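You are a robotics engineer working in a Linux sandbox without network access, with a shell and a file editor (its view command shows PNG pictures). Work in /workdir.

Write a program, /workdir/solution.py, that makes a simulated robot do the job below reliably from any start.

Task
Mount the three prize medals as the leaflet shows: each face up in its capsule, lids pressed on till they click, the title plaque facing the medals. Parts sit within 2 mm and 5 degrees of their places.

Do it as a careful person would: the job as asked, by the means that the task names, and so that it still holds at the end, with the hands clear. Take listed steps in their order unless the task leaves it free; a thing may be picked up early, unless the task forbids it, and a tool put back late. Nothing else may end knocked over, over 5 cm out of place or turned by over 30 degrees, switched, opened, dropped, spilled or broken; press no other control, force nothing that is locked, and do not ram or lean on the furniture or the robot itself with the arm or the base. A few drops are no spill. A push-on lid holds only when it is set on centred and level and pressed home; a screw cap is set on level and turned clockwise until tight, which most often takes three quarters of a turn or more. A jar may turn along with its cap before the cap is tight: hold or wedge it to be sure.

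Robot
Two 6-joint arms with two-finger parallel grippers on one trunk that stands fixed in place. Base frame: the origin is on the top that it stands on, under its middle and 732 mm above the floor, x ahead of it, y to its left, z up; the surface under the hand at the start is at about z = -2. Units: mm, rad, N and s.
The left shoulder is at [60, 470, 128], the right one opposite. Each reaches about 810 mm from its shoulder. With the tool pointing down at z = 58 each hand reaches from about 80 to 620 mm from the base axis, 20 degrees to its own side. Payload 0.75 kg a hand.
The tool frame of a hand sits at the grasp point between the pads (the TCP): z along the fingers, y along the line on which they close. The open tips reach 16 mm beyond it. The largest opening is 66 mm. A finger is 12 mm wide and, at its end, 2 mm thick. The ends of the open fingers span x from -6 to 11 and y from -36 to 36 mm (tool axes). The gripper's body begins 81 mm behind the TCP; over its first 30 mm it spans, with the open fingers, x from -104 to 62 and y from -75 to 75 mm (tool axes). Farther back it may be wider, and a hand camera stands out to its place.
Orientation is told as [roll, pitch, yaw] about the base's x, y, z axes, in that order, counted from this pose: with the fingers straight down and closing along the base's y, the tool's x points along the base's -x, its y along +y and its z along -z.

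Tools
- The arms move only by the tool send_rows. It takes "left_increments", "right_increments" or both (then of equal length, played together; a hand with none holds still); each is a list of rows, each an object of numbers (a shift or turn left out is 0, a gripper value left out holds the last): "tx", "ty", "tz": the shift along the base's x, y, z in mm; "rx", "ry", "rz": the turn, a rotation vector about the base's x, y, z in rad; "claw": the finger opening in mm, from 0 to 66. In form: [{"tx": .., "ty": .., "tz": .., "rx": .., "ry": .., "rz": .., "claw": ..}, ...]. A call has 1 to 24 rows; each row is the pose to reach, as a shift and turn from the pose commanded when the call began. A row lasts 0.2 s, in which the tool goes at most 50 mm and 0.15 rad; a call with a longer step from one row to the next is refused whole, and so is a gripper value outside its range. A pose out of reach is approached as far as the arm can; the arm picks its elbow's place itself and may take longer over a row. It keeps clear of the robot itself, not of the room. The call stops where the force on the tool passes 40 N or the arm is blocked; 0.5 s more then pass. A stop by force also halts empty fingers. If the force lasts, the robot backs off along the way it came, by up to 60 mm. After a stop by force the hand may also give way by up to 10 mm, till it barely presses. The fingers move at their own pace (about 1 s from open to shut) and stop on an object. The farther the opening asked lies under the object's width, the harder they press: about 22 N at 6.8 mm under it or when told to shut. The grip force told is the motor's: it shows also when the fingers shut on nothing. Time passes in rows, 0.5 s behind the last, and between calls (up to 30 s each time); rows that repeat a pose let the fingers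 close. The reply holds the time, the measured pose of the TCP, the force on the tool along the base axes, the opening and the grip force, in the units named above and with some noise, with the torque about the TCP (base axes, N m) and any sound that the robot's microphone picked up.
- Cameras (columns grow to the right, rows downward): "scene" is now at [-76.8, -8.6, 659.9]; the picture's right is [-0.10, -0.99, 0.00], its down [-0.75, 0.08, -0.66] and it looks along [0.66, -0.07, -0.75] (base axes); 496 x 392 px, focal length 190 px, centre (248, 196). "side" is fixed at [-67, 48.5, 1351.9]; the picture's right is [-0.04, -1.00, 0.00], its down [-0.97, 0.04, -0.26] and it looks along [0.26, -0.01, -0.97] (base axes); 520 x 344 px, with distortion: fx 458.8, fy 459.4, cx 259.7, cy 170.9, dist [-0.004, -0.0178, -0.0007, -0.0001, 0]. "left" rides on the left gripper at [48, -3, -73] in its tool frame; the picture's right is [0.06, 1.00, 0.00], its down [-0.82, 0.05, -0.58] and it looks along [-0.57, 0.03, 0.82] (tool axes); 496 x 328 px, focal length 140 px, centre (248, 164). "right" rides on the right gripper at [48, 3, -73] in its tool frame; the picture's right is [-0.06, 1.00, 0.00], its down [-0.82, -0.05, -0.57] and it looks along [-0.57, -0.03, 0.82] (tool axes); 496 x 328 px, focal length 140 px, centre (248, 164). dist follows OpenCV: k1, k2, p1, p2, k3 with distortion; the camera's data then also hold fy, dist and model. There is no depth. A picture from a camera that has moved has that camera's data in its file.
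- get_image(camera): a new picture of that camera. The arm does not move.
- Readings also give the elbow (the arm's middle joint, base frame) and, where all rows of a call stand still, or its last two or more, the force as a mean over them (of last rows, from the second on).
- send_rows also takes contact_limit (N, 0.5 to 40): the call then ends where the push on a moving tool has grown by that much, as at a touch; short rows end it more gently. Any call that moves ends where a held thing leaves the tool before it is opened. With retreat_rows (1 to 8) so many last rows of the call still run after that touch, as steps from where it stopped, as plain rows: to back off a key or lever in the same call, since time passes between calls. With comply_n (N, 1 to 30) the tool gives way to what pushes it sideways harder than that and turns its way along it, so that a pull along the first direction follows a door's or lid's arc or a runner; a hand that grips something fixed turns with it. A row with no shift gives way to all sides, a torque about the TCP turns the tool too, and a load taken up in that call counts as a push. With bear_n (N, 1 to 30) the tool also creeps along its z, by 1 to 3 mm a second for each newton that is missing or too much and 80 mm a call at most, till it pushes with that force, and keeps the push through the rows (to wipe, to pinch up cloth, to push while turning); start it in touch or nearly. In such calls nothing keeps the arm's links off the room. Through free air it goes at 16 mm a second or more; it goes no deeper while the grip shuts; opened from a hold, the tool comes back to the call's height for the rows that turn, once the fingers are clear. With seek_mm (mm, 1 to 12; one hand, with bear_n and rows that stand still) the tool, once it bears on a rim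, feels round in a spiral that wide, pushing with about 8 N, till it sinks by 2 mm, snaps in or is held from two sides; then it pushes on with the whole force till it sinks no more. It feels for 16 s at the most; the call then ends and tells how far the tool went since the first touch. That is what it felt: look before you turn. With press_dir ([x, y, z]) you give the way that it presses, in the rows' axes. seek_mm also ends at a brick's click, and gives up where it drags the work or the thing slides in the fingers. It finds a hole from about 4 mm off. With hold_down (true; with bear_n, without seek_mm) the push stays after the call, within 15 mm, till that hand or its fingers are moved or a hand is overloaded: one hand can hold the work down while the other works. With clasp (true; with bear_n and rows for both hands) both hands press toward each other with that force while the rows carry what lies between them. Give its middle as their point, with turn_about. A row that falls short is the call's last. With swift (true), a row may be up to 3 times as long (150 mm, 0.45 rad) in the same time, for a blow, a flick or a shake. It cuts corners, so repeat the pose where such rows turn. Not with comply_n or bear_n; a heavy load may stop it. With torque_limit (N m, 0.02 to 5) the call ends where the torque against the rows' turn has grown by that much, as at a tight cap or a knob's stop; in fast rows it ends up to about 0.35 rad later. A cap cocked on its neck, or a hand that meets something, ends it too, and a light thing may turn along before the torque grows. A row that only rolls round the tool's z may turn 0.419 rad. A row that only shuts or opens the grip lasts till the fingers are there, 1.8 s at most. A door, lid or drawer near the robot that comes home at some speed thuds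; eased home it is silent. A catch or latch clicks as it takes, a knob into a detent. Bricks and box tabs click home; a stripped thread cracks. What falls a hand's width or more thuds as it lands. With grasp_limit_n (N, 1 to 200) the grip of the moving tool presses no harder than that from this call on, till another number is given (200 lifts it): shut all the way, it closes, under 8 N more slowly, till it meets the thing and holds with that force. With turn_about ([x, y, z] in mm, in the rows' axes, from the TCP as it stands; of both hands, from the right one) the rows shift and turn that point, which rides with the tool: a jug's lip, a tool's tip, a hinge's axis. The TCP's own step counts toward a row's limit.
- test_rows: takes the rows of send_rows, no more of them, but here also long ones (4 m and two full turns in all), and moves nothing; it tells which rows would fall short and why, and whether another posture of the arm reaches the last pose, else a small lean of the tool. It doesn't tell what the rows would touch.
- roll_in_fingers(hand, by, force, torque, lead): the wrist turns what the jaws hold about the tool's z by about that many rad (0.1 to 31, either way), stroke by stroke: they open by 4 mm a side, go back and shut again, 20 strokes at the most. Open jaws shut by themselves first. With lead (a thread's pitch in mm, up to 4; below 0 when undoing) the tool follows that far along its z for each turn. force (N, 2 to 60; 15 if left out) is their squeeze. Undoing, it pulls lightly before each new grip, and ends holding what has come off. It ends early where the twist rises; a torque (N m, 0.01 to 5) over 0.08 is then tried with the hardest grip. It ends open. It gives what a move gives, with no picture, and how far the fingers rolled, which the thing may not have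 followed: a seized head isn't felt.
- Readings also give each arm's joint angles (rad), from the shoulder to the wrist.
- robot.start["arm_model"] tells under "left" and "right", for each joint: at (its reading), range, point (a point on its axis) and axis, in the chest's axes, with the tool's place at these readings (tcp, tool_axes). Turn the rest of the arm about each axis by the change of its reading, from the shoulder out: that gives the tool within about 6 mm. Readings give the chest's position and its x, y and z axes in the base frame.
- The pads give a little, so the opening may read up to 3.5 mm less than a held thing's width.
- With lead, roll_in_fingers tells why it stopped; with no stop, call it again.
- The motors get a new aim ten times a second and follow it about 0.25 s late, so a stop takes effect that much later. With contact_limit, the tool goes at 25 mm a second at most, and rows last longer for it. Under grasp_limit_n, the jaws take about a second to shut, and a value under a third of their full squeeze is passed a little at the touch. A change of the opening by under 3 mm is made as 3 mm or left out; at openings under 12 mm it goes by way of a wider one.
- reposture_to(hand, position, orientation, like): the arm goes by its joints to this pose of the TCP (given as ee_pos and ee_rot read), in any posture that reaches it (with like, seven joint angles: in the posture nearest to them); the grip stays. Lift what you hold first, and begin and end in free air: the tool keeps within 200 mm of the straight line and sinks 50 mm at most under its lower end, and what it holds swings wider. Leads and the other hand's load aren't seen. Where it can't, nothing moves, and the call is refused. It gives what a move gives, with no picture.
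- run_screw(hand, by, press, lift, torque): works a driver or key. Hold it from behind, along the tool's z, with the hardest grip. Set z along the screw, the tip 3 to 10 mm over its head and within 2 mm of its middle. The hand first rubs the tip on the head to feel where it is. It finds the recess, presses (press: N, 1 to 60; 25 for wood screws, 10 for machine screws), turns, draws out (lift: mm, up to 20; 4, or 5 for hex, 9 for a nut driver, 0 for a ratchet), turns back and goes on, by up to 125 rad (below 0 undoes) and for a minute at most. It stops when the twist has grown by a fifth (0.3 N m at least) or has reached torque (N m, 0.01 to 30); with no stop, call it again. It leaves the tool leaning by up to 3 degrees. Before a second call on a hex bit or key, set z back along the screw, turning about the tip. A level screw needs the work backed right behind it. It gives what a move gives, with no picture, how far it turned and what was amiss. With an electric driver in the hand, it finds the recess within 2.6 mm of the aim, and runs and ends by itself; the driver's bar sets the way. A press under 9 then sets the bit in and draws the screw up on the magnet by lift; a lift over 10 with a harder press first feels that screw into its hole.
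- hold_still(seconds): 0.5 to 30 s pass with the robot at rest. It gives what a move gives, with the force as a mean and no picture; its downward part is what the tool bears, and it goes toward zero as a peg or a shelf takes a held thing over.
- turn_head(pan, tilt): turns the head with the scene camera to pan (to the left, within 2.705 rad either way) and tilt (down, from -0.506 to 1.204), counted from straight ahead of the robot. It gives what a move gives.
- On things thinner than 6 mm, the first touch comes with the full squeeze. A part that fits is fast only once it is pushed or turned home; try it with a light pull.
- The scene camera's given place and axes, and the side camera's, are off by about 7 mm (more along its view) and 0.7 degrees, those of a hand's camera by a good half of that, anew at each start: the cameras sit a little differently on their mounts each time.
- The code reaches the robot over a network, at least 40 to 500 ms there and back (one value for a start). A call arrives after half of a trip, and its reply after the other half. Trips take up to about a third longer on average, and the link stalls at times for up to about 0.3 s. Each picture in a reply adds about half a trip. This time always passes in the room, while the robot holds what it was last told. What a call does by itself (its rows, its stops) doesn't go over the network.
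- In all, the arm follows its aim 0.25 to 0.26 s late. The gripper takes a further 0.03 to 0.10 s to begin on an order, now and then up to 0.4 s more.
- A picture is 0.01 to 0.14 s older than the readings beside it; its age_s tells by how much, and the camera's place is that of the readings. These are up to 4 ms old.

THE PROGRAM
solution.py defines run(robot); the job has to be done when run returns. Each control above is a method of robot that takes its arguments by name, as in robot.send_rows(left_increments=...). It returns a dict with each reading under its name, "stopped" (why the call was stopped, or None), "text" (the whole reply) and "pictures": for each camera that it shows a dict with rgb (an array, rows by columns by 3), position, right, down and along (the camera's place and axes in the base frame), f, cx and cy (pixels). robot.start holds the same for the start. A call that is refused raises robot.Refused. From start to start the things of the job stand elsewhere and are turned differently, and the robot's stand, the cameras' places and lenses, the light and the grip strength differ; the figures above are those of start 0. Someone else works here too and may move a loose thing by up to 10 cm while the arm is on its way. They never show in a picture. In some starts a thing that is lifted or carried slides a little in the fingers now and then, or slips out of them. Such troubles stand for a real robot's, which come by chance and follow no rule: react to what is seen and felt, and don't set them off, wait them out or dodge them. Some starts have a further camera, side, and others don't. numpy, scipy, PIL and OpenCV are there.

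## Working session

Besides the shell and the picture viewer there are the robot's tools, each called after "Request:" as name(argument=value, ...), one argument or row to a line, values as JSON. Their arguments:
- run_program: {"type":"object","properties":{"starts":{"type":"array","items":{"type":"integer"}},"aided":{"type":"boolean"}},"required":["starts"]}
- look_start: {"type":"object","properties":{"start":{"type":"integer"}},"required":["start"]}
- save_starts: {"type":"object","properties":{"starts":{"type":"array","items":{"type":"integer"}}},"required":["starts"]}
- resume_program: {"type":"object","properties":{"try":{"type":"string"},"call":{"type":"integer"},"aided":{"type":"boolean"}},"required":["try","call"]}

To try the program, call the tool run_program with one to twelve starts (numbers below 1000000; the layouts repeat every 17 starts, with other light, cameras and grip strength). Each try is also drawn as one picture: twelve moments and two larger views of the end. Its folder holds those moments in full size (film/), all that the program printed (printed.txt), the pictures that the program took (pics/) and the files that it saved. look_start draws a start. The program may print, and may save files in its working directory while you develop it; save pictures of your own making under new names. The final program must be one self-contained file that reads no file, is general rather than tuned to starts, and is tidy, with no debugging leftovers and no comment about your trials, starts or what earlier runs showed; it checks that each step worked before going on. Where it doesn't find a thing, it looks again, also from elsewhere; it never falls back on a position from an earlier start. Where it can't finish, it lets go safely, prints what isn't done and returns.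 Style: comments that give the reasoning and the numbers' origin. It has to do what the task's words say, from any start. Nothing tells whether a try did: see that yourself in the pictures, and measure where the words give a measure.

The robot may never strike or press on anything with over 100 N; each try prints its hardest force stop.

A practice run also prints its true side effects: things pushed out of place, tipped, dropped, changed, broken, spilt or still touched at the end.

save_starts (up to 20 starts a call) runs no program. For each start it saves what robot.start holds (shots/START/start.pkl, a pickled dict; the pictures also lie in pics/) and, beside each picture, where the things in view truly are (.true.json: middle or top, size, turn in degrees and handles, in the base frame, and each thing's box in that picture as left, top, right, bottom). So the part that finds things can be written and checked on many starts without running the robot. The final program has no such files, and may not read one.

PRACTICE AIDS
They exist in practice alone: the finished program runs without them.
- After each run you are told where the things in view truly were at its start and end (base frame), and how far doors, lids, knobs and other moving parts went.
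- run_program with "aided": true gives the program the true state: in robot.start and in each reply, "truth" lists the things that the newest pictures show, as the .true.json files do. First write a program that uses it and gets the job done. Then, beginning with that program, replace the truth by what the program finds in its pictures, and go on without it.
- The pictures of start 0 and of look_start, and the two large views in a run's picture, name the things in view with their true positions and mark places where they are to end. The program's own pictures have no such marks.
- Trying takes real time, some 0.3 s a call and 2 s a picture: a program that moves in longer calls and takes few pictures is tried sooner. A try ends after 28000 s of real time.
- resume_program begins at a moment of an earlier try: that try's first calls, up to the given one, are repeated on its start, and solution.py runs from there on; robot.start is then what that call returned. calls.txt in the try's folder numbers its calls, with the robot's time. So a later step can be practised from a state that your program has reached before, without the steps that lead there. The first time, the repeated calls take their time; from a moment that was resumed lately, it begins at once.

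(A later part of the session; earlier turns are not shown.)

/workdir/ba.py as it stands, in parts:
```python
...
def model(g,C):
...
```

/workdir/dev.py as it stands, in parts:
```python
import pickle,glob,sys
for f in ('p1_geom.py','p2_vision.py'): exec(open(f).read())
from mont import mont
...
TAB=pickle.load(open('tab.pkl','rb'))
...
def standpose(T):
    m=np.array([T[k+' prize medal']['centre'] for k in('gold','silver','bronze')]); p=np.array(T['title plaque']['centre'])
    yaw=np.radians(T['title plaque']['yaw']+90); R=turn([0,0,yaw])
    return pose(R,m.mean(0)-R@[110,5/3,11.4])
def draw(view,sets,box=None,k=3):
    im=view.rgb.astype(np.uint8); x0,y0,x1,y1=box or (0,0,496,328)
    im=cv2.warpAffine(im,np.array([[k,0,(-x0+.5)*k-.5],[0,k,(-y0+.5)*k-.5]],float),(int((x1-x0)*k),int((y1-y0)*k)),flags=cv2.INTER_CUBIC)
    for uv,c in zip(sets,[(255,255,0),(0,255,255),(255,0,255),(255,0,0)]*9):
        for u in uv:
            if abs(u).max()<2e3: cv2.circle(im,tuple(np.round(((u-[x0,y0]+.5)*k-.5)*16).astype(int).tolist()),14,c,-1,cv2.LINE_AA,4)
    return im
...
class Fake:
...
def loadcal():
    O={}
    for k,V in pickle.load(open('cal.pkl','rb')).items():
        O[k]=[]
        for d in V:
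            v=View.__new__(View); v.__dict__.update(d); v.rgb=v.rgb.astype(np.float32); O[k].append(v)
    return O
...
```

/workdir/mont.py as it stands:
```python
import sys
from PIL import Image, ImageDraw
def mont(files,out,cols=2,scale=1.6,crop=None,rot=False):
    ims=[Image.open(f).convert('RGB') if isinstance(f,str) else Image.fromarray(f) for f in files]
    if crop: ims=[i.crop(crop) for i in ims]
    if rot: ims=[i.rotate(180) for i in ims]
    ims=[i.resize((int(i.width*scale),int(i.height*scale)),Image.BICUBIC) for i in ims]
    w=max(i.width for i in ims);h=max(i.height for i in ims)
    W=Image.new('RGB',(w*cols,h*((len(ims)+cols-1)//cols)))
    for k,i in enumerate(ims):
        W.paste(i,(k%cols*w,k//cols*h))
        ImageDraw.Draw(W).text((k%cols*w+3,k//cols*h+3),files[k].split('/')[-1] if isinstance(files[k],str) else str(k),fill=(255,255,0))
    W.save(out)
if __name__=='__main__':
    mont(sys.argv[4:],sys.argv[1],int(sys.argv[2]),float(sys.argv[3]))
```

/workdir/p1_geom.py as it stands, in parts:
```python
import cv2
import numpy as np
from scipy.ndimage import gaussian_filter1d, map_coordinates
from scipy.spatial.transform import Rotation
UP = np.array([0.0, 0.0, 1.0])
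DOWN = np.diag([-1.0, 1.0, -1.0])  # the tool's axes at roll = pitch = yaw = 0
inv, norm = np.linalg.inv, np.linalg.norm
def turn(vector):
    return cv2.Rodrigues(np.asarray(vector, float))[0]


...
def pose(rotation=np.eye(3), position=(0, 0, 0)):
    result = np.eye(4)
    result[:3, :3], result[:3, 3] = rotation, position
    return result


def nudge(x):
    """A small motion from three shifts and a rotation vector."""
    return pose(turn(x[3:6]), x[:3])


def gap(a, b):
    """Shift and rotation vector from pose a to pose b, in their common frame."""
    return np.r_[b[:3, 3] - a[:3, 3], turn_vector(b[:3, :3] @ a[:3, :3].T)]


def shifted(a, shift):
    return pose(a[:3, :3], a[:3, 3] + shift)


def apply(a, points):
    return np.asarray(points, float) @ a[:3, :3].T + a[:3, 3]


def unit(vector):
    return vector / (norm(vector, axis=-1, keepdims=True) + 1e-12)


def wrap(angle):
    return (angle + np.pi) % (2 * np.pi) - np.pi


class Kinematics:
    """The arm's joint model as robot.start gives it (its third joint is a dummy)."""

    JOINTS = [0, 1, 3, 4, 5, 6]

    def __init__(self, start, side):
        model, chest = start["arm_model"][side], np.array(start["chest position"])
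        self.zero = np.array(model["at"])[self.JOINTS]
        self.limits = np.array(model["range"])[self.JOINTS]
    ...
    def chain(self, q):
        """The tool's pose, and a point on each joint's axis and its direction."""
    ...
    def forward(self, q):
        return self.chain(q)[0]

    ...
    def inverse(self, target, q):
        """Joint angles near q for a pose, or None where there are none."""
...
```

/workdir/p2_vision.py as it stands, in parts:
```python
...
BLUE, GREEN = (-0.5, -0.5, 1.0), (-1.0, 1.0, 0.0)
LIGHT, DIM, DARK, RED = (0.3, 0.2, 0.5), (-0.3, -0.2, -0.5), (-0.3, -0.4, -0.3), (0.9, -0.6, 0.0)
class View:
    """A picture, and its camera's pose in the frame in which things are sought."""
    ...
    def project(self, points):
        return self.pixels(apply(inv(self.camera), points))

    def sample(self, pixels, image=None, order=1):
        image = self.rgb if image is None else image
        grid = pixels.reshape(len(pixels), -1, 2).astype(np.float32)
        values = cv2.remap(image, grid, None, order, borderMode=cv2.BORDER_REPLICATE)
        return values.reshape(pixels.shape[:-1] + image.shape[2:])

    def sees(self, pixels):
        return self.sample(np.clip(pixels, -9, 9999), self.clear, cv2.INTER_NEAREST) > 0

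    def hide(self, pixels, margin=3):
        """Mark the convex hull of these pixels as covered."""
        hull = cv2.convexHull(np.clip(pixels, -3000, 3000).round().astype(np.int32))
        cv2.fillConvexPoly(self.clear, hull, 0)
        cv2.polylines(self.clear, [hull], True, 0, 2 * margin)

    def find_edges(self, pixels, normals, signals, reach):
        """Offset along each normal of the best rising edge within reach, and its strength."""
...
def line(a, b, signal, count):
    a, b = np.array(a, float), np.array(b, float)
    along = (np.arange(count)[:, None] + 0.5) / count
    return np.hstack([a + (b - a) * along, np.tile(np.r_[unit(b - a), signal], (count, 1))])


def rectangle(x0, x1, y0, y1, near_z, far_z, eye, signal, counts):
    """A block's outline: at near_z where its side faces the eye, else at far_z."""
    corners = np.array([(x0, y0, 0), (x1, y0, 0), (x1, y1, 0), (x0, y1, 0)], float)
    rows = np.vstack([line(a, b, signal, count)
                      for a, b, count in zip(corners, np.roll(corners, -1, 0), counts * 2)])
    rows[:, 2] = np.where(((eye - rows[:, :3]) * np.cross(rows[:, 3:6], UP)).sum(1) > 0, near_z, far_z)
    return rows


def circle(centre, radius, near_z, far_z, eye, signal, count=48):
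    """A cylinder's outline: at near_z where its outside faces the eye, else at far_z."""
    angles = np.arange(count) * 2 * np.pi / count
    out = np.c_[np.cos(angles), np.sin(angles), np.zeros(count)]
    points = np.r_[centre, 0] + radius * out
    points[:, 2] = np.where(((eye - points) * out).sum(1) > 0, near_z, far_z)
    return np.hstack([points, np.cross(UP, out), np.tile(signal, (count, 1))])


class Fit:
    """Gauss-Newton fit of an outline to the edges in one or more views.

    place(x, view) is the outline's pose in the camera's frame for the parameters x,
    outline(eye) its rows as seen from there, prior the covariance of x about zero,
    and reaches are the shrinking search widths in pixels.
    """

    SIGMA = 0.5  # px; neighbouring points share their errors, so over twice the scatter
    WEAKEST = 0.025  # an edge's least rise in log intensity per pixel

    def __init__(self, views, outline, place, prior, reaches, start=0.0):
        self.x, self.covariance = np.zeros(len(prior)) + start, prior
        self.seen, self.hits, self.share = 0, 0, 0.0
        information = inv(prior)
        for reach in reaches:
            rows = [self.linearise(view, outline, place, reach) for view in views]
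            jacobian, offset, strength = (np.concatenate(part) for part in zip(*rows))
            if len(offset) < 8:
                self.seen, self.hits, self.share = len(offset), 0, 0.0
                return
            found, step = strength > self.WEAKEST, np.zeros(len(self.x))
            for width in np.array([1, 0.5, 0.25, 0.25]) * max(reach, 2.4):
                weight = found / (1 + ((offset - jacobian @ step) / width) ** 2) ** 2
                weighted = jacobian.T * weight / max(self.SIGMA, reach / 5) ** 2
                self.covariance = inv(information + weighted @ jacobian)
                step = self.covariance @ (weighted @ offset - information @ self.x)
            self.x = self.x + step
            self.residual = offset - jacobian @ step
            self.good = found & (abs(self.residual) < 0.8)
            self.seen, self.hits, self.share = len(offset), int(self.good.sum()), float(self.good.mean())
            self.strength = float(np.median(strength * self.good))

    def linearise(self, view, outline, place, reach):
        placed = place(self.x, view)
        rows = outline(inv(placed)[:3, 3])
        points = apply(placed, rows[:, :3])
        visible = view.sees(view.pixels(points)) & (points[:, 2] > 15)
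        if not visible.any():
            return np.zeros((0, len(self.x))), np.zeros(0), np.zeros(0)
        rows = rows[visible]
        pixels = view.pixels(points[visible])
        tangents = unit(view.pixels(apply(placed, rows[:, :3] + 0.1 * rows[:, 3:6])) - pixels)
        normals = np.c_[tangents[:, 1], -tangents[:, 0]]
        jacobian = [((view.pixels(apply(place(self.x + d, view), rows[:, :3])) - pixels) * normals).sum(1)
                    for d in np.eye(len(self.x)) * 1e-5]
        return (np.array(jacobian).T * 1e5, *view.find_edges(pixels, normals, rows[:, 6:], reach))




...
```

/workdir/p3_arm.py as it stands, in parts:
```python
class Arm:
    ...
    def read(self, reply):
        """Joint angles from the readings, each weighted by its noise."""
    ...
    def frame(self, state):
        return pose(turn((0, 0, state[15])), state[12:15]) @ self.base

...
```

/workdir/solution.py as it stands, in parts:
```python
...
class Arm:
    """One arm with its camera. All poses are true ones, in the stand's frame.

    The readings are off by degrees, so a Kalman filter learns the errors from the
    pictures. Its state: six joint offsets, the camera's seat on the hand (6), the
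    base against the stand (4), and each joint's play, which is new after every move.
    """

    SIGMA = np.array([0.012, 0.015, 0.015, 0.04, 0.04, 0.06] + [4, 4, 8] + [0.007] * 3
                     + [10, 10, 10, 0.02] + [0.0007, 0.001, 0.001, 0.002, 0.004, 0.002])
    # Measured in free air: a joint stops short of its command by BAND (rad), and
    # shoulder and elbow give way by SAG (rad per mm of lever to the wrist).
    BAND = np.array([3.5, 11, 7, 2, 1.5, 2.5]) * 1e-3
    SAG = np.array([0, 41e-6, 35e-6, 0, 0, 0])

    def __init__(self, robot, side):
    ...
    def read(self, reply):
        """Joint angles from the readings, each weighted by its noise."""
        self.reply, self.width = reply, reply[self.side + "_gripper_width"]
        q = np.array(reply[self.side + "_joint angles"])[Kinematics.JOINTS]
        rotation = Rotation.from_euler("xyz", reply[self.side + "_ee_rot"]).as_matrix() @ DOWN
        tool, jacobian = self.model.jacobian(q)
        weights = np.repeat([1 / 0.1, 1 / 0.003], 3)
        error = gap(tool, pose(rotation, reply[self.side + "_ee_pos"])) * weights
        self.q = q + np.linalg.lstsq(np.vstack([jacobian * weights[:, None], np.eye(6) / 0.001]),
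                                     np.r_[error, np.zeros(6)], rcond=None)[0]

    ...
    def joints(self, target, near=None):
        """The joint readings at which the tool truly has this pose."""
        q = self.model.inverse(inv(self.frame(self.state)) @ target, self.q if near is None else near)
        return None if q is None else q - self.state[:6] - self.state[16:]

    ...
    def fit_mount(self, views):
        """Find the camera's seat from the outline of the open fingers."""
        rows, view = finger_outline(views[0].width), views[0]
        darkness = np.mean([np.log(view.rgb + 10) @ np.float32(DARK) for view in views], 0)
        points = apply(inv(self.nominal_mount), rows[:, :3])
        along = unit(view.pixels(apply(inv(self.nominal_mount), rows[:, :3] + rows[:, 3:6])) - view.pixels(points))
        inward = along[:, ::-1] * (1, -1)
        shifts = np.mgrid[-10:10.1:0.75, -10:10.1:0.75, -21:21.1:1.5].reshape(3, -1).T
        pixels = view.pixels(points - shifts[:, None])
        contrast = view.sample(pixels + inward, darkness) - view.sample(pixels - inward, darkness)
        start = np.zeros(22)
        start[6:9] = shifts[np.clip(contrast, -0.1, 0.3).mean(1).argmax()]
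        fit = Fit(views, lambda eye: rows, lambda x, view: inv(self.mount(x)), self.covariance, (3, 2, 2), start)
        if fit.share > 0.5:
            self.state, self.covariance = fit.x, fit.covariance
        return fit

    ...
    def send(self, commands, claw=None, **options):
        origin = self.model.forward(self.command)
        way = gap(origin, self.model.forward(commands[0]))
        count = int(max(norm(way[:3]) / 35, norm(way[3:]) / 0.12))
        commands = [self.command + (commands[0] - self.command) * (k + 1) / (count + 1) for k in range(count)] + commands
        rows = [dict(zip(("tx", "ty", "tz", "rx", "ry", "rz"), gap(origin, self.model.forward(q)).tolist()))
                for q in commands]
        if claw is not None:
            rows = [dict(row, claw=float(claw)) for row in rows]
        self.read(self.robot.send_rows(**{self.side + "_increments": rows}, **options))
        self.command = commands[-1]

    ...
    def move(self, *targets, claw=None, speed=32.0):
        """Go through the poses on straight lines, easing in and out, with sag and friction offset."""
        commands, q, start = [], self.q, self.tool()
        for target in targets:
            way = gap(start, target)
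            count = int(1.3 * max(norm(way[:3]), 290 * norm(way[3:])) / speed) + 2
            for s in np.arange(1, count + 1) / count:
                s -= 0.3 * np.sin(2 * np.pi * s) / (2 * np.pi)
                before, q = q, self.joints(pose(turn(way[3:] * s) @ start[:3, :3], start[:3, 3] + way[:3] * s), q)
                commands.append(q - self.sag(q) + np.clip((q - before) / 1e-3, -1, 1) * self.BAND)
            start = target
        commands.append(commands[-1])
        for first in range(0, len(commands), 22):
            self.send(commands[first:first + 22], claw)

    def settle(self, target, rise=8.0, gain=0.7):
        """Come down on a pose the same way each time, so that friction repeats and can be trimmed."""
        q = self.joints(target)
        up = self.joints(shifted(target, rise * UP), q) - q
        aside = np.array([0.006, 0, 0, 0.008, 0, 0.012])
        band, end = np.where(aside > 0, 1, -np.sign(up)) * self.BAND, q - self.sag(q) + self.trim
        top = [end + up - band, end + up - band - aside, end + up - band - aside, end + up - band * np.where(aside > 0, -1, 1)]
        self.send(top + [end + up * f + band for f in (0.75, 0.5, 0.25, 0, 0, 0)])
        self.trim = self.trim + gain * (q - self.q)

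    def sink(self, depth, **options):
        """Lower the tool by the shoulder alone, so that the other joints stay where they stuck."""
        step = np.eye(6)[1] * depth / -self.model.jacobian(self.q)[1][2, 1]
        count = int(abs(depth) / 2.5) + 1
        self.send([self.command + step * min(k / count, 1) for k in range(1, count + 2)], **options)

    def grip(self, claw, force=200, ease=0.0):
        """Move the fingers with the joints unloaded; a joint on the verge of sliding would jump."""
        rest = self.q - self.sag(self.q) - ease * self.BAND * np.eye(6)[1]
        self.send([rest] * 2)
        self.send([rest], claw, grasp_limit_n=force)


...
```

```bash
cd /workdir && mkdir -p old && cp p1_geom.py p2_vision.py p3_arm.py old/ && python3 - <<'E'
s=open('p2_vision.py').read()
head=s[:s.index('class Fit:')]
body='''class Fit:
    """Gauss-Newton fit of outlines to the edges in pictures.

    Each term is (view, outline, place): outline(eye) gives the rows as seen from the
    eye, place(x) their pose in the camera's frame for the parameters x. prior is the
    covariance of x about zero, and reaches are the shrinking search widths in pixels.
    """

    SIGMA = 0.5  # px; neighbouring points share their errors, so over twice the scatter
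    WEAKEST = 0.025  # an edge's least rise in log intensity per pixel

    def __init__(self, terms, prior, reaches, start=0.0):
        self.x, self.covariance = np.zeros(len(prior)) + start, prior
        information = inv(prior)
        for reach in reaches:
            rows = [self.linearise(*term, reach) for term in terms]
            jacobian, offset, strength = (np.concatenate(column) for column in zip(*rows))
            found, step = strength > self.WEAKEST, np.zeros(len(self.x))
            for width in np.array([1, 0.5, 0.25, 0.25]) * max(reach, 2.4):
                weight = found / (1 + ((offset - jacobian @ step) / width) ** 2) ** 2
                weighted = jacobian.T * weight / max(self.SIGMA, reach / 5) ** 2
                self.covariance = inv(information + weighted @ jacobian)
                step = self.covariance @ (weighted @ offset - information @ self.x)
            self.x = self.x + step
        good = found & (abs(offset - jacobian @ step) < 0.8)
        self.good = np.split(good, np.cumsum([len(row[1]) for row in rows])[:-1])
        self.hits, self.share = int(good.sum()), good.sum() / max(len(good), 12)
        self.strength = float((np.minimum(strength, 0.2) * good).sum() / max(len(good), 12))

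    def linearise(self, view, outline, place, reach):
        placed = place(self.x)
        rows = outline(inv(placed)[:3, 3])
        points = apply(placed, rows[:, :3])
        visible = view.sees(view.pixels(points)) & (points[:, 2] > 15)
        if not visible.any():
            return np.zeros((0, len(self.x))), np.zeros(0), np.zeros(0)
        rows = rows[visible]
        pixels = view.pixels(points[visible])
        tangents = unit(view.pixels(apply(placed, rows[:, :3] + 0.1 * rows[:, 3:6])) - pixels)
        normals = np.c_[tangents[:, 1], -tangents[:, 0]]
        jacobian = [((view.pixels(apply(place(self.x + d), rows[:, :3])) - pixels) * normals).sum(1)
                    for d in np.eye(len(self.x)) * 1e-5]
        return (np.array(jacobian).T * 1e5, *view.find_edges(pixels, normals, rows[:, 6:], reach))


# Sizes in mm, in the stand's frame: its origin lies on the board under the stand's
# middle, x points to the slot, y to the left. They were measured from close pictures.
BOARD, STAND, FELT = (-79.0, 168.5, -309.0, 309.0), (-50.0, 50.0, -118.0, 118.0), (-46.3, 27.3, -114.5, 114.5)
TABLE_Z, PEG_Z, FLOOR_Z, FELT_Z, SLOT_Z = -14.0, 9.0, 16.0, 21.3, 26.0
SOCKETS = {"small": (-10.4, 76.0), "large": (-10.4, 0.0), "medium": (-10.4, -78.0)}
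SOCKET_RADII = {"small": 19.6, "large": 26.6, "medium": 23.1}
SLOT = (38.8, 0.0)
FOAM = 11.7  # from a cup's underside to the foam that its medal lies on


def inside(box, points):
    return (points[..., 0] > box[0]) & (points[..., 0] < box[1]) & (points[..., 1] > box[2]) & (points[..., 1] < box[3])


def ground(points):
    """The height of table, board or stand under the points."""
    return np.select([inside(box, points) for box in (FELT, STAND, BOARD)], [FELT_Z, FLOOR_Z, 0.0], TABLE_Z)


def stand_outline(eye):
    sockets = [circle(SOCKETS[size], SOCKET_RADII[size], FELT_Z, FLOOR_Z, eye, -np.array(BLUE), 36)
               for size in SOCKETS]
    return np.vstack([rectangle(*FELT, FLOOR_Z, FELT_Z, eye, BLUE, (16, 38))] + sockets)


def board_outline(eye):
    return rectangle(*BOARD, 0, 0, eye, GREEN, (16, 40))


def finger_outline(width):
    """Outer edge, end and inner edge of both fingers in the tool's frame."""
    edges = [((13.5, 12.65, -10), (8.42, 2.74, 14), 14), ((7.5, 0, 15.5), (-1, 0, 15.5), 7),
             ((-1.98, 0.04, 14), (-10.88, 2.57, -10), 14)]
    rows = []
    for a, b, count in edges:
        a, b = np.add(a, (0, width / 2, 0)), np.add(b, (0, width / 2, 0))
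        rows += [line(a, b, DARK, count), line(b * (1, -1, 1), a * (1, -1, 1), DARK, count)]
    return np.vstack(rows)


def find_stand(view):
    """The stand's pose in the base frame from the scene camera, and the share of edges found."""
    def place(x):
        return pose(turn((0, 0, x[3])), x[:3] + (300, 0, 10))

    terms = [(view, outline, lambda x: inv(view.camera) @ place(x)) for outline in (stand_outline, board_outline)]
    fits = [Fit(terms, np.diag([300, 300, 8, 0.3]) ** 2, (10, 6, 4, 2), (x, y, 0, 0))
            for x in range(-120, 121, 40) for y in range(-200, 201, 50)]
    best = max(fits, key=lambda fit: fit.hits)
    return place(best.x), best.share


class Part:
    """Something to be mounted. Its pose is that of the middle of its underside."""

    def __init__(self, kind, size, radius, height):
        self.kind, self.size, self.name = kind, size, f"{size} {kind}"
        self.radius, self.height = radius, height
        self.pose, self.seated = None, False

    def fit(self, views, guess, sigma, reaches):
        """Fit the outline near a guessed pose; sigma is in the part's own axes."""
        terms = [(view, self.outline, lambda x, seen=inv(view.camera) @ guess: seen @ nudge(x)) for view in views]
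        fit = Fit(terms, np.diag(sigma) ** 2, reaches)
        fit.pose = guess @ nudge(fit.x)
        return fit

    def match(self, views, poses):
        """A quick score for each of many poses: how much the outline stands out from its sides."""
        total, weights = np.zeros(len(poses)), np.full(len(poses), 0.15)
        for view in views:
            distance = norm(poses[:, :3, 3] - view.camera[:3, 3], axis=1)
            near = np.flatnonzero(view.sees(view.project(poses[:, :3, 3])) & (distance < 420))
            image = np.log(view.rgb + 10) @ np.float32(self.signal)
            for chunk in np.array_split(near, len(near) // 4000 + 1) if len(near) else ():
                seen = (inv(view.camera) @ poses[chunk]).astype(np.float32)
                eyes = -np.einsum("nij,ni->nj", seen[:, :3, :3], seen[:, :3, 3])
                pixels = [view.pixels(points @ seen[:, :3, :3].transpose(0, 2, 1) + seen[:, None, :3, 3])
                          for points in self.probes(eyes)]
                on, *sides = [view.sample(p, image) for p in pixels]
                weight = view.sees(pixels[-1]) * (250 / distance[chunk, None]) ** 2 / on.shape[1]
                total[chunk] += (np.clip(on - np.max(sides, 0), -0.1, 0.2) * weight).sum(1)
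                weights[chunk] += weight.sum(1)
        return total / weights


class Disc(Part):
    """A cup, lid or medal."""

    RADII = {"small": 19.0, "medium": 22.5, "large": 26.0}
    SHAPES = {"cup": (0.0, 17.0), "lid": (3.0, 9.0), "medal": (-3.0, 5.0)}  # added radius, height
    # The edges that show: distance inside the radius, height on the near and on the
    # far side, and what lies inside. Cups and lids are clear but for a light band.
    EDGES = {"cup": [(2.6, 16.1, 11.5, DIM), (0.3, 11.3, 17.0, LIGHT)],
             "lid": [(3.5, 9.0, 6.2, DIM), (0.5, 5.0, 9.0, LIGHT)],
             "medal": [(0.25, 3.9, 5.0, RED)]}

    def __init__(self, kind, size):
        super().__init__(kind, size, self.RADII[size] + self.SHAPES[kind][0], self.SHAPES[kind][1])
        self.edges, self.signal = self.EDGES[kind], self.EDGES[kind][-1][3]
        self.width = 2 * self.radius

    def outline(self, eye):
        return np.vstack([circle((0, 0), self.radius - inset, near, far, eye, signal)
                          for inset, near, far, signal in self.edges])

    def hull(self, placed):
        return apply(placed, np.vstack([ring(16) * self.radius + UP * z for z in (0, self.height)]))

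    def distance(self, points):
        """How far points in the part's frame lie beside it."""
        return norm(points[..., :2], axis=-1) - self.radius

    def probes(self, eyes):
        """Points on the light band or the medal's rim, then points beside it."""
        out = ring(24).astype(np.float32)
        facing = (eyes @ out.T > self.radius)[..., None]
        edges = [out * (self.radius - inset) + np.where(facing, near, far) * UP for inset, near, far, _ in self.edges]
        if len(edges) == 1:
            return edges[0] - 2.5 * out, edges[0] + 2.5 * out
        return (edges[0] + edges[1]) / 2, edges[0] - 3 * out, edges[1] + 3 * out

    def resting(self, places):
        """How the part would lie at each place: flat, or leaning on the edge that it overlaps."""
        heights = ground(places[:, None] + ring(48) * self.radius)
        high, low = heights.max(1), heights.min(1)
        borne = heights >= high[:, None] - 6
        overhang, tilt = self.radius * np.cos(np.pi * borne.mean(1)), 0.0
        for _ in range(4):
            tilt = np.where(overhang > 0, np.arctan2(high - low, overhang + self.radius * np.cos(tilt)), 0)
        poses = np.tile(np.eye(4), (len(places), 1, 1))
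        poses[:, :3, :3] = Rotation.from_rotvec(np.cross(unit(borne @ ring(48)), UP) * tilt[:, None]).as_matrix()
        poses[:, :3, 3] = places + UP * np.where(tilt > 0, low + self.radius * np.sin(tilt), high)[:, None]
        if self.kind == "medal":  # on the board it may also lie on a peg
            poses = np.vstack([poses, poses[inside(BOARD, places) & (high == 0)] + pose(np.zeros((3, 3)), PEG_Z * UP) * [[1], [1], [1], [0]]])
        return poses

    def is_clear(self, views, placed):
        """Whether the colour inside the ring is that outside it. A cup's dark foam differs."""
        changes = []
        for view in views:
            inner, outer = (view.project(apply(placed, ring(24) * r + UP * z))
                            for r, z in ((self.radius - 9, self.height - 4), (self.radius + 5, 3)))
            change = np.log(view.sample(inner) + 10) - np.log(view.sample(outer) + 10)
            changes += list(norm(change - change.mean(1, keepdims=True), axis=1)[view.sees(inner) & view.sees(outer)])
        return np.median(changes)


class Plaque(Part):
    """The title plaque, upright. Its text faces along its -x."""

    HALF = np.array([2.0, 44.4, 16.0])

    def __init__(self):
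        super().__init__("plaque", "title", self.HALF[1], 2 * self.HALF[2])
        self.signal, self.width = RED, 2 * self.HALF[0]

    def outline(self, eye):
        """The edges between a face that the eye sees and one that it does not."""
        eye, rows = eye - self.HALF[2] * UP, []
        for a, b in itertools.combinations(self.corners(), 2):
            faces = np.flatnonzero(a == b)
            if len(faces) == 2 and (eye[faces] / a[faces] > 1).sum() == 1:
                a, b = (a, b) if np.cross(a, b) @ eye > 0 else (b, a)
                rows.append(line(a + self.HALF[2] * UP, b + self.HALF[2] * UP, RED, int(norm(b - a) / 2.5) + 3))
        return np.vstack(rows)

    def corners(self):
        return np.array(list(itertools.product((-1, 1), repeat=3))) * self.HALF

    def hull(self, placed):
        return apply(placed, self.corners() + self.HALF[2] * UP)

    def distance(self, points):
        return norm(np.maximum(abs(points[..., :2]) - self.HALF[:2], 0), axis=-1)

    def probes(self, eyes):
        """Points on the top edge and the ends, then points beyond them."""
        on = [(0, y, 31) for y in np.linspace(-41, 41, 8)] + [(0, y, z) for y in (-42, 42) for z in (10, 18, 26)]
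        out = [(0, 0, 14)] * 8 + [(0, y, 0) for y in (-7, 7) for z in range(3)]
        return np.float32(on), np.float32(on) + np.float32(out)

    def resting(self, places):
        places = places[inside(BOARD, places) & ~inside(STAND, places)]
        poses = np.vstack([np.tile(pose(turn((0, 0, yaw))), (len(places), 1, 1)) for yaw in (-0.1, 0, 0.1)])
        poses[:, :3, 3] = np.tile(places, (3, 1))
        return poses
'''
head=head.replace("def rectangle(","def ring(count):\n    angles = np.arange(count) * 2 * np.pi / count\n    return np.c_[np.cos(angles), np.sin(angles), np.zeros(count)]\n\n\ndef rectangle(")
head=head.replace("""    angles = np.arange(count) * 2 * np.pi / count
    out = np.c_[np.cos(angles), np.sin(angles), np.zeros(count)]
    points = np.r_[centre""","""    out = ring(count)
    points = np.r_[centre""")
open('p2_vision.py','w').write(head+body)
s=open('p1_geom.py').read().replace("import cv2\n","import itertools\n\nimport cv2\n").replace(", map_coordinates","")
open('p1_geom.py','w').write(s)
E
cat > t.py <<'E'
exec(open('dev.py').read())
import time
C=loadcal()
G=np.mgrid[-190:240:2.5,-400:400:2.5,0:1].reshape(3,-1).T.astype(float)
def tn(p): return 'title plaque' if p.kind=='plaque' else dict(small='bronze',medium='silver',large='gold')[p.size]+' prize medal' if p.kind=='medal' else f'{p.size} capsule {p.kind}'
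for s in (1,9,15):
    f='runs/009_start%d/log.pkl'%s; V=C[f,'left'][:3]+C[f,'right'][:3]; T=TAB[s]; Si=inv(standpose(T))
    for v in V: v.clear=v.free
    for p in [Disc(k,z) for k in('cup','lid','medal') for z in('small','medium','large')]+[Plaque()]:
        t=time.time(); P=p.resting(G); sc=p.match(V,P); tr=apply(Si,T[tn(p)]['centre']); o=[]
        for k in range(4):
            i=sc.argmax(); c=apply(P[i],UP*p.height/2); near=sorted([v for v in V if v.sees(v.project(c[None]))[0]],key=lambda v:norm(v.camera[:3,3]-c))[:3]
            F=p.fit(near,P[i],(4,4,1.5,.1,.1,.001),(3,2,2))
            o.append('%s%s %.3f/%.2f/%.3f%s'%('*' if norm(c-tr)<8 else ' ',c.round().astype(int),sc[i],F.share,F.strength,' c%.2f'%p.is_clear(near,F.pose) if p.kind in('cup','lid') else '')); sc[norm(P[:,:2,3]-P[i,:2,3],axis=1)<20]=-1
        print(s,p.name[:10].ljust(10),'%.1fs'%(time.time()-t),*o)
E
python3 t.py
```

```text
Traceback (most recent call last):
  File "/workdir/t.py", line 8, in <module>
    for v in V: v.clear=v.free
                        ^^^^^^
AttributeError: 'View' object has no attribute 'free'
```

```bash
cd /workdir && sed -i '/v.clear=v.free/d' t.py && python3 t.py
```

```text
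Traceback (most recent call last):
  File "/workdir/t.py", line 9, in <module>
    t=time.time(); P=p.resting(G); sc=p.match(V,P); tr=apply(Si,T[tn(p)]['centre']); o=[]
                                      ~~~~~~~^^^^^
  File "<string>", line 206, in match
  File "<string>", line 33, in sees
  File "<string>", line 29, in sample
cv2.error: OpenCV(4.12.0) /io/opencv/modules/imgproc/src/imgwarp.cpp:1713: error: (-215:Assertion failed) dst.cols < SHRT_MAX && dst.rows < SHRT_MAX && src.cols < SHRT_MAX && src.rows < SHRT_MAX in function 'remap'
```

```bash
cd /workdir && python3 - <<'E'
s=open('p2_vision.py').read()
s=s.replace('''            distance = norm(poses[:, :3, 3] - view.camera[:3, 3], axis=1)
            near = np.flatnonzero(view.sees(view.project(poses[:, :3, 3])) & (distance < 420))
            image = np.log(view.rgb + 10) @ np.float32(self.signal)
            for chunk in np.array_split(near, len(near) // 4000 + 1) if len(near) else ():
                seen''','''            distance = norm(poses[:, :3, 3] - view.camera[:3, 3], axis=1)
            image = np.log(view.rgb + 10) @ np.float32(self.signal)
            for chunk in np.array_split(np.arange(len(poses)), len(poses) // 4000 + 1):
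                chunk = chunk[view.sees(view.project(poses[chunk, :3, 3])) & (distance[chunk] < 420)]
                if not len(chunk):
                    continue
                seen''')
open('p2_vision.py','w').write(s)
E
python3 t.py
```

```text
1 small cup  0.6s *[-96 272   1] 0.159/0.98/0.195 c0.20  [ -88 -180    4] 0.076/0.42/0.065 c0.20  [ -45 -322    3] 0.055/0.42/0.061 c0.07  [-15 322   3] 0.045/0.61/0.117 c0.08
1 medium cup 0.6s *[-18 319   4] 0.157/0.94/0.180 c0.15  [ -85 -178    6] 0.071/0.54/0.085 c0.12  [110 -98   8] 0.068/0.44/0.074 c1.23  [  70 -168    8] 0.058/0.59/0.116 c0.07
1 large cup  0.5s *[ 62 258   8] 0.182/1.00/0.200 c0.19  [215  95  -6] 0.057/0.41/0.058 c0.12  [ -45 -314    6] 0.054/0.63/0.096 c0.16  [ -78 -180    8] 0.048/0.42/0.062 c0.13
1 small lid  0.4s  [-18 324  -2] 0.118/0.74/0.141 c0.11 *[  75 -168    4] 0.115/0.71/0.142 c0.06  [110 -95   4] 0.070/0.47/0.085 c1.24  [-102  278  -10] 0.049/0.60/0.104 c0.48
1 medium lid 0.4s *[ -82 -180    3] 0.168/0.77/0.141 c0.10  [ 62 258   4] 0.082/0.81/0.161 c0.20  [ -42 -319    0] 0.041/0.57/0.088 c0.18  [215 120 -10] 0.040/0.33/0.046 c0.14
1 large lid  0.5s *[ -45 -317    2] 0.128/0.82/0.151 c0.12  [ 60 260   4] 0.072/0.50/0.099 c0.19  [ -89 -178    1] 0.036/0.49/0.075 c0.20  [220  75 -10] 0.034/0.36/0.058 c0.08
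1 small meda 0.4s  [112  -2   2] 0.160/0.72/0.132  [-10 -75  24] 0.108/0.36/0.041  [-8 80 24] 0.097/0.47/0.047  [102 -90   2] 0.095/0.35/0.065
1 medium med 0.5s *[110  95  12] 0.152/0.90/0.149  [110  -5   2] 0.127/0.37/0.061  [110 -98  12] 0.119/0.39/0.066  [-10 -82  24] 0.103/0.47/0.052
1 large meda 0.4s  [110 -95   2] 0.160/0.73/0.134  [  78 -168    2] 0.154/0.76/0.106  [ -8 -82  24] 0.117/0.62/0.062  [-10   8  24] 0.088/0.46/0.054
1 title plaq 0.3s *[135 215  16] 0.152/0.65/0.095  [135 238  16] 0.084/0.42/0.052  [-50  75  16] 0.084/0.79/0.110  [ -78 -242   16] 0.073/0.26/0.029
9 small cup  0.5s *[-50 282   8] 0.179/0.94/0.186 c0.20  [ 112 -168    8] 0.073/0.39/0.072 c0.04  [ -40 -331    1] 0.049/0.36/0.058 c0.09  [-10 200   8] 0.046/0.36/0.055 c0.07
9 medium cup 0.4s *[ 50 280   8] 0.181/0.95/0.189 c0.20  [ 110 -165    8] 0.072/0.56/0.104 c0.05  [  55 -285    8] 0.068/0.56/0.107 c0.06  [  2 198   8] 0.051/0.52/0.087 c0.11
9 large cup  0.4s *[ -2 195   8] 0.183/0.98/0.190 c0.19  [  52 -285    8] 0.066/0.74/0.148 c0.07  [ -32 -314    6] 0.061/0.46/0.075 c0.16  [-55 275   8] 0.040/0.46/0.078 c0.17
9 small lid  0.5s *[ 112 -165    4] 0.181/0.83/0.160 c0.05  [ 50 282   4] 0.101/0.87/0.171 c0.22  [-52 285   4] 0.088/0.71/0.139 c0.21  [ -35 -313    3] 0.066/0.38/0.064 c0.15
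9 medium lid 0.4s *[  52 -288    4] 0.177/0.90/0.178 c0.08  [ 50 282   4] 0.102/0.62/0.122 c0.20  [  0 195   4] 0.078/0.66/0.129 c0.20  [ -32 -317    2] 0.075/0.43/0.074 c0.13
9 large lid  0.5s *[ -32 -326   -1] 0.169/0.83/0.162 c0.13  [ -2 195   4] 0.076/0.41/0.077 c0.20  [ 45 288   4] 0.038/0.35/0.059 c0.20  [ -52 -280    4] 0.032/0.22/0.041 c0.03
9 small meda 0.5s *[110   0  12] 0.177/0.83/0.136  [  39 -109   16] 0.109/0.26/0.037  [112  90  12] 0.100/0.50/0.066  [-10  80  24] 0.098/0.34/0.029
9 medium med 0.5s *[110  95  12] 0.180/0.83/0.125  [-50 282  12] 0.139/0.84/0.114  [108   0  12] 0.119/0.43/0.071  [-10  80  24] 0.115/0.76/0.068
9 large meda 0.4s *[108 -90  12] 0.177/0.90/0.156  [ 115 -165    2] 0.166/0.89/0.127  [-10 -82  24] 0.139/0.72/0.098  [ 48 280  12] 0.131/0.85/0.123
9 title plaq 0.3s *[132 218  16] 0.145/0.68/0.082  [132 198  16] 0.093/0.64/0.089  [ 128 -128   16] 0.090/0.21/0.025  [130 178  16] 0.082/0.33/0.037
15 small cup  0.5s *[122 316   5] 0.118/0.89/0.152 c0.13  [ -50 -292    8] 0.069/0.46/0.084 c0.06  [ 58 238   8] 0.060/0.58/0.090 c0.11  [ 102 -185    8] 0.051/0.54/0.101 c0.06
15 medium cup 0.5s *[ 55 242   8] 0.182/0.83/0.151 c0.18  [ 115 -292    8] 0.071/0.63/0.120 c0.07  [ 100 -182    8] 0.066/0.74/0.148 c0.06  [ -66 -299    7] 0.060/0.49/0.090 c0.03
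15 large cup  0.4s *[ 20 158   8] 0.181/1.00/0.198 c0.20  [ -60 -290    8] 0.130/0.85/0.170 c0.11  [ 112 -290    8] 0.074/0.70/0.140 c0.07  [212 102  -6] 0.047/0.26/0.040 c0.07
15 small lid  0.5s  [ 55 242   4] 0.154/0.61/0.115 c0.19 *[ 105 -182    4] 0.136/0.81/0.162 c0.06  [ -61 -305    2] 0.079/0.51/0.094 c0.03  [ 20 150   4] 0.059/0.41/0.066 c0.12
15 medium lid 0.5s *[ 115 -292    4] 0.174/0.99/0.199 c0.06  [ 20 155   4] 0.093/0.54/0.098 c0.20  [ -55 -292    4] 0.091/0.64/0.125 c0.13  [ 52 242   4] 0.082/0.49/0.087 c0.19
15 large lid  0.5s *[ -61 -294    2] 0.087/0.98/0.196 c0.12  [ 22 155   4] 0.068/0.53/0.103 c0.21  [ 48 245   4] 0.048/0.33/0.055 c0.13  [ 118 -290    4] 0.039/0.50/0.089 c0.11
15 small meda 0.6s  [112   2   2] 0.158/0.67/0.120  [-10  80  24] 0.107/0.36/0.036  [-10 -75  24] 0.101/0.27/0.038  [110 100   2] 0.093/0.41/0.064
15 medium med 0.5s *[110  98  12] 0.158/0.77/0.126  [-10  80  24] 0.124/0.72/0.068  [110   0   2] 0.122/0.31/0.047  [-10 -82  24] 0.112/0.42/0.056
15 large meda 0.5s  [ 55 242  12] 0.180/0.88/0.117  [ 105 -182    2] 0.176/0.79/0.139 *[110 -92  12] 0.162/0.75/0.131  [-10 -82  24] 0.130/0.76/0.098
15 title plaq 0.4s *[135 215  16] 0.143/0.66/0.075  [132 165  16] 0.093/0.33/0.034  [132 240  16] 0.091/0.36/0.040  [ 45 132  16] 0.090/0.21/0.026
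```

```bash
cd /workdir && python3 - <<'E'
s=open('p2_vision.py').read()
a=s.index('    def is_clear('); b=s.index('class Plaque')
s=s[:a].rstrip()+'\n\n\n'+s[b:]
s=s.replace('''        if self.kind == "medal":  # on the board it may also lie on a peg
            poses = np.vstack([poses, poses[inside(BOARD, places) & (high == 0)] + pose(np.zeros((3, 3)), PEG_Z * UP) * [[1], [1], [1], [0]]])
        return poses
''','''        if self.kind != "medal":
            return poses
        poses[distance_to(PEGS, places) < 14, 2, 3] = PEG_Z
        return poses[distance_to(SOCKETS.values(), places) > 14]  # an empty socket looks like a medal
''')
s=s.replace('SLOT = (38.8, 0.0)\n','SLOT, PEGS = (38.8, 0.0), ((110.0, -90.0), (110.0, 0.0), (110.0, 95.0))\n')
s=s.replace('''def ground(points):''','''def distance_to(places, points):
    return np.min([norm(points[:, :2] - place, axis=1) for place in places], 0)


def ground(points):''')
s=s.replace('''    def fit(self, views, guess, sigma, reaches):
        """Fit the outline near a guessed pose; sigma is in the part's own axes."""
        terms = [(view, self.outline, lambda x, seen=inv(view.camera) @ guess: seen @ nudge(x)) for view in views]
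        fit = Fit(terms, np.diag(sigma) ** 2, reaches)
''','''    def fit(self, views, guess, sigma, reaches, yaw=0.0):
        """Fit the outline near a guessed pose; sigma is in the part's axes, turned by yaw."""
        terms = [(view, self.outline, lambda x, seen=inv(view.camera) @ guess: seen @ nudge(x)) for view in views]
        spread = np.kron(np.eye(2), turn(yaw * UP)) * sigma
        fit = Fit(terms, spread @ spread.T, reaches)
''')
s=s.replace('''                on, *sides = [view.sample(p, image) for p in pixels]
                weight = view.sees(pixels[-1]) * (250 / distance[chunk, None]) ** 2 / on.shape[1]
                total[chunk] += (np.clip(on - np.max(sides, 0), -0.1, 0.2) * weight).sum(1)
''','''                values = [view.sample(p, image) for p in pixels]
                contrast = np.min(values[:count], 0) - np.max(values[count:], 0)
                weight = view.sees(pixels[-1]) * (250 / distance[chunk, None]) ** 2 / contrast.shape[1]
                total[chunk] += (np.clip(contrast, -0.1, 0.2) * weight).sum(1)
''')
s=s.replace('''                pixels = [view.pixels(points @ seen[:, :3, :3].transpose(0, 2, 1) + seen[:, None, :3, 3])
                          for points in self.probes(eyes)]
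''','''                on, off = self.probes(eyes)
                pixels = [view.pixels(points @ seen[:, :3, :3].transpose(0, 2, 1) + seen[:, None, :3, 3])
                          for points in on + off]
''').replace("values[:count]","values[:len(on)]").replace("values[count:]","values[len(on):]")
s=s.replace('''            return edges[0] - 2.5 * out, edges[0] + 2.5 * out
        return (edges[0] + edges[1]) / 2, edges[0] - 3 * out, edges[1] + 3 * out''','''            return [edges[0] - 2.5 * out, edges[0] - 9 * out], [edges[0] + 2.5 * out]
        return [(edges[0] + edges[1]) / 2], [edges[0] - 3 * out, edges[1] + 3 * out]''')
s=s.replace('''"""Points on the light band or the medal's rim, then points beside it."""''','''"""Points on the light band or the medal's face, and points beside it."""''')
s=s.replace("return np.float32(on), np.float32(on) + np.float32(out)","return [np.float32(on)], [np.float32(on) + np.float32(out)]")
s=s.replace("ends, then points beyond them","ends, and points beyond them")
s=s.replace('''    def __init__(self, kind, size):
        super().__init__(kind, size, self.RADII''','''    YAW_SIGMA = 0.001  # a circle does not show its turn

    def __init__(self, kind, size):
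        super().__init__(kind, size, self.RADII''').replace('''RED)]}

    YAW''','''RED)]}
    YAW''')
s=s.replace("    HALF = np.array([2.0, 44.4, 16.0])\n","    HALF = np.array([2.0, 44.4, 16.0])\n    YAW_SIGMA = 0.03\n")
open('p2_vision.py','w').write(s)
s=open('p1_geom.py').read()
s=s.replace('''class Kinematics:''','''def tilt(a):
    return np.arccos(min(a[2, 2], 1.0))


def heading(a):
    return np.arctan2(a[1, 0] - a[0, 1], a[0, 0] + a[1, 1])


def level(position, yaw=0.0):
    return pose(turn(yaw * UP), position)


class Kinematics:''')
open('p1_geom.py','w').write(s)
E
cat > p3_arm.py <<'E'


TIPS = np.array([3.3, 0.0, 15.5])  # the point between the fingers' ends, in the tool's frame


def hand(point, yaw, lean=0.0):
    """The tool's pose with its tips at a point; with a positive lean it points ahead."""
    return pose(turn(yaw * UP) @ turn((0, -lean, 0)) @ DOWN, point) @ pose(position=-TIPS)


class Trouble(Exception):
    """A step did not work out."""


class Arm:
    """One arm with its camera. All poses are true ones, in the stand's frame.

    The readings are off by degrees, so a Kalman filter learns the errors from the
    pictures. Its state: six joint offsets, the camera's seat on the hand (6), the
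    base against the board (4), the board against the stand (3), and each joint's
    play, which is new after every move.
    """

    SIGMA = np.array([0.012, 0.015, 0.015, 0.04, 0.04, 0.06] + [4, 4, 8] + [0.007] * 3 + [10, 10, 10, 0.02]
                     + [0.7, 0.7, 0.003] + [0.0007, 0.001, 0.001, 0.002, 0.004, 0.002])
    # Measured on the arm: a joint stops short of its command by BAND (rad), shoulder
    # and elbow give way by SAG (rad per mm of lever to the wrist), and each joint is
    # a spring of STIFFNESS (N mm per rad).
    BAND = np.array([3.5, 11, 7, 2, 1.5, 2.5]) * 1e-3
    SAG = np.array([0, 41e-6, 35e-6, 0, 0, 0])
    STIFFNESS = np.array([43, 170, 150, 10, 37, 10]) * 1e3

    def __init__(self, robot, side):
        self.robot, self.side, self.sign = robot, side, 1 if side == "left" else -1
        self.model = Kinematics(robot.start, side)
        self.clicks = 0
        self.read(robot.start)
        self.nominal_mount = inv(self.model.forward(self.q)) @ View(robot.start["pictures"][side]).camera
        self.base, self.state, self.covariance = np.eye(4), np.zeros(25), np.diag(self.SIGMA ** 2)
        self.command, self.trim, self.parked = None, np.zeros(6), False
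        self.rest = self.model.inverse(pose(DOWN, (290, self.sign * 430, 240)), np.array([0, 0, 1.6, 0, 1.6, 0]))
        self.part, self.held, self.grip_yaw = None, None, 0.0

    def read(self, reply):
        """Joint angles from the readings, each weighted by its noise."""
        self.width, self.force = reply[self.side + "_gripper_width"], np.array(reply[self.side + "_force"])
        self.clicks += "snap" in str(reply.get("heard"))
        q = np.array(reply[self.side + "_joint angles"])[Kinematics.JOINTS]
        rotation = Rotation.from_euler("xyz", reply[self.side + "_ee_rot"]).as_matrix() @ DOWN
        tool, jacobian = self.model.jacobian(q)
        weights = np.repeat([1 / 0.1, 1 / 0.003], 3)
        error = gap(tool, pose(rotation, reply[self.side + "_ee_pos"])) * weights
        self.q = q + np.linalg.lstsq(np.vstack([jacobian * weights[:, None], np.eye(6) / 0.001]),
                                     np.r_[error, np.zeros(6)], rcond=None)[0]

    def board(self, state):
        return level((state[16], state[17], 0), state[18])

    def frame(self, state):
        return self.board(state) @ level(state[12:15], state[15]) @ self.base

    def mount(self, state):
        return self.nominal_mount @ nudge(state[6:12])

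    def tool(self, q=None, state=None):
        q, state = self.q if q is None else q, self.state if state is None else state
        return self.frame(state) @ self.model.forward(q + state[:6] + state[19:])

    def bearing(self, point):
        """The direction from the shoulder to a point."""
        way = point - apply(self.frame(self.state), self.model.points[0])
        return np.arctan2(way[1], way[0])

    def joints(self, target, near=None):
        """The joint readings at which the tool truly has this pose."""
        target = inv(self.frame(self.state)) @ target
        if near is None:
            way = target[:3, 3] - self.model.points[0]
            swing = np.arctan2(way[1], way[0])
            near = np.array([swing, 0.3, 1.8, 0, 1.0, wrap(swing - heading(target @ pose(DOWN)))])
        q = self.model.inverse(target, near)
        if q is not None:
            q = q - self.state[:6] - self.state[19:]
        if q is None or (q < self.model.limits[:, 0] + 0.04).any() or (q > self.model.limits[:, 1] - 0.04).any():
            raise Trouble("out of reach")
        return q

    def picture(self):
        view = View(self.robot.get_image(camera=self.side)["pictures"][self.side])
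        view.q, view.width = self.model.inverse(view.camera @ inv(self.nominal_mount), self.q), self.width
        if view.q is None:
            view.q = self.q
        return view

    def fit_mount(self, views):
        """Find the camera's seat from the outline of the open fingers."""
        rows, view = finger_outline(views[0].width), views[0]
        darkness = np.mean([np.log(view.rgb + 10) @ np.float32(DARK) for view in views], 0)
        points = apply(inv(self.nominal_mount), rows[:, :3])
        along = unit(view.pixels(apply(inv(self.nominal_mount), rows[:, :3] + rows[:, 3:6])) - view.pixels(points))
        inward = along[:, ::-1] * (1, -1)
        shifts = np.mgrid[-10:10.1:0.75, -10:10.1:0.75, -21:21.1:1.5].reshape(3, -1).T
        pixels = view.pixels(points - shifts[:, None])
        contrast = view.sample(pixels + inward, darkness) - view.sample(pixels - inward, darkness)
        start = np.zeros(25)
        start[6:9] = shifts[np.clip(contrast, -0.1, 0.3).mean(1).argmax()]
        terms = [(view, lambda eye: rows, lambda x: inv(self.mount(x))) for view in views]
        fit = Fit(terms, np.diag(self.SIGMA ** 2), (3, 2, 2), start)
        note(self.side, 'mount', fit.share, fit.x[6:9])  #D
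        if fit.share < 0.45:
            raise Trouble("the fingers do not show")
        self.state, self.covariance = fit.x, fit.covariance

    def locate(self, view, covered=()):
        """Correct the filter by the edges of stand and board, and give the view its true pose."""
        self.state[19:], self.covariance[19:], self.covariance[:, 19:] = 0, 0, 0
        self.covariance[19:, 19:] = np.diag(self.SIGMA[19:] ** 2)
        self.covariance[:6, :6] += np.eye(6) * 0.0004 ** 2
        mount = self.mount(self.state)
        for side in (1, -1):
            finger = view.pixels(apply(inv(mount), [(x, side * (view.width / 2 + y), z) for x, y, z in
                                                    ((8.5, 0, 15.5), (-1.5, 0, 15.5), (-20, 4, -35))]))
            edge = view.centre[0] + side * 300
            view.hide(np.vstack([finger, (edge, finger[0, 1] + 20), (edge, 400), (finger[2, 0], 400)]), 2)
        view.camera, unhidden = self.tool(view.q) @ mount, view.clear.copy()
        for points in covered:
            view.hide(view.project(points), 2)

        def stand(x):
            return inv(self.tool(view.q, self.state + x) @ self.mount(self.state + x))

        terms = [(view, stand_outline, stand), (view, board_outline, lambda x: stand(x) @ self.board(self.state + x))]
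        if self.covariance[5, 5] < 0.03 ** 2:
            fit = Fit(terms, self.covariance, (8, 4, 2, 2))
        else:
            starts = np.random.default_rng(0).multivariate_normal(np.zeros(25), self.covariance, 12)
            fit = max((Fit(terms, self.covariance, (24, 16, 8, 4, 2, 2), start) for start in starts),
                      key=lambda fit: fit.hits)
        view.located = fit.hits > 25 and fit.share > 0.5
        view.info = [(int(g.sum()), len(g)) for g in fit.good]  #D
        if view.located:
            self.state, self.covariance = self.state + fit.x, fit.covariance
        view.tool, view.clear = self.tool(view.q), unhidden
        view.camera = view.tool @ self.mount(self.state)

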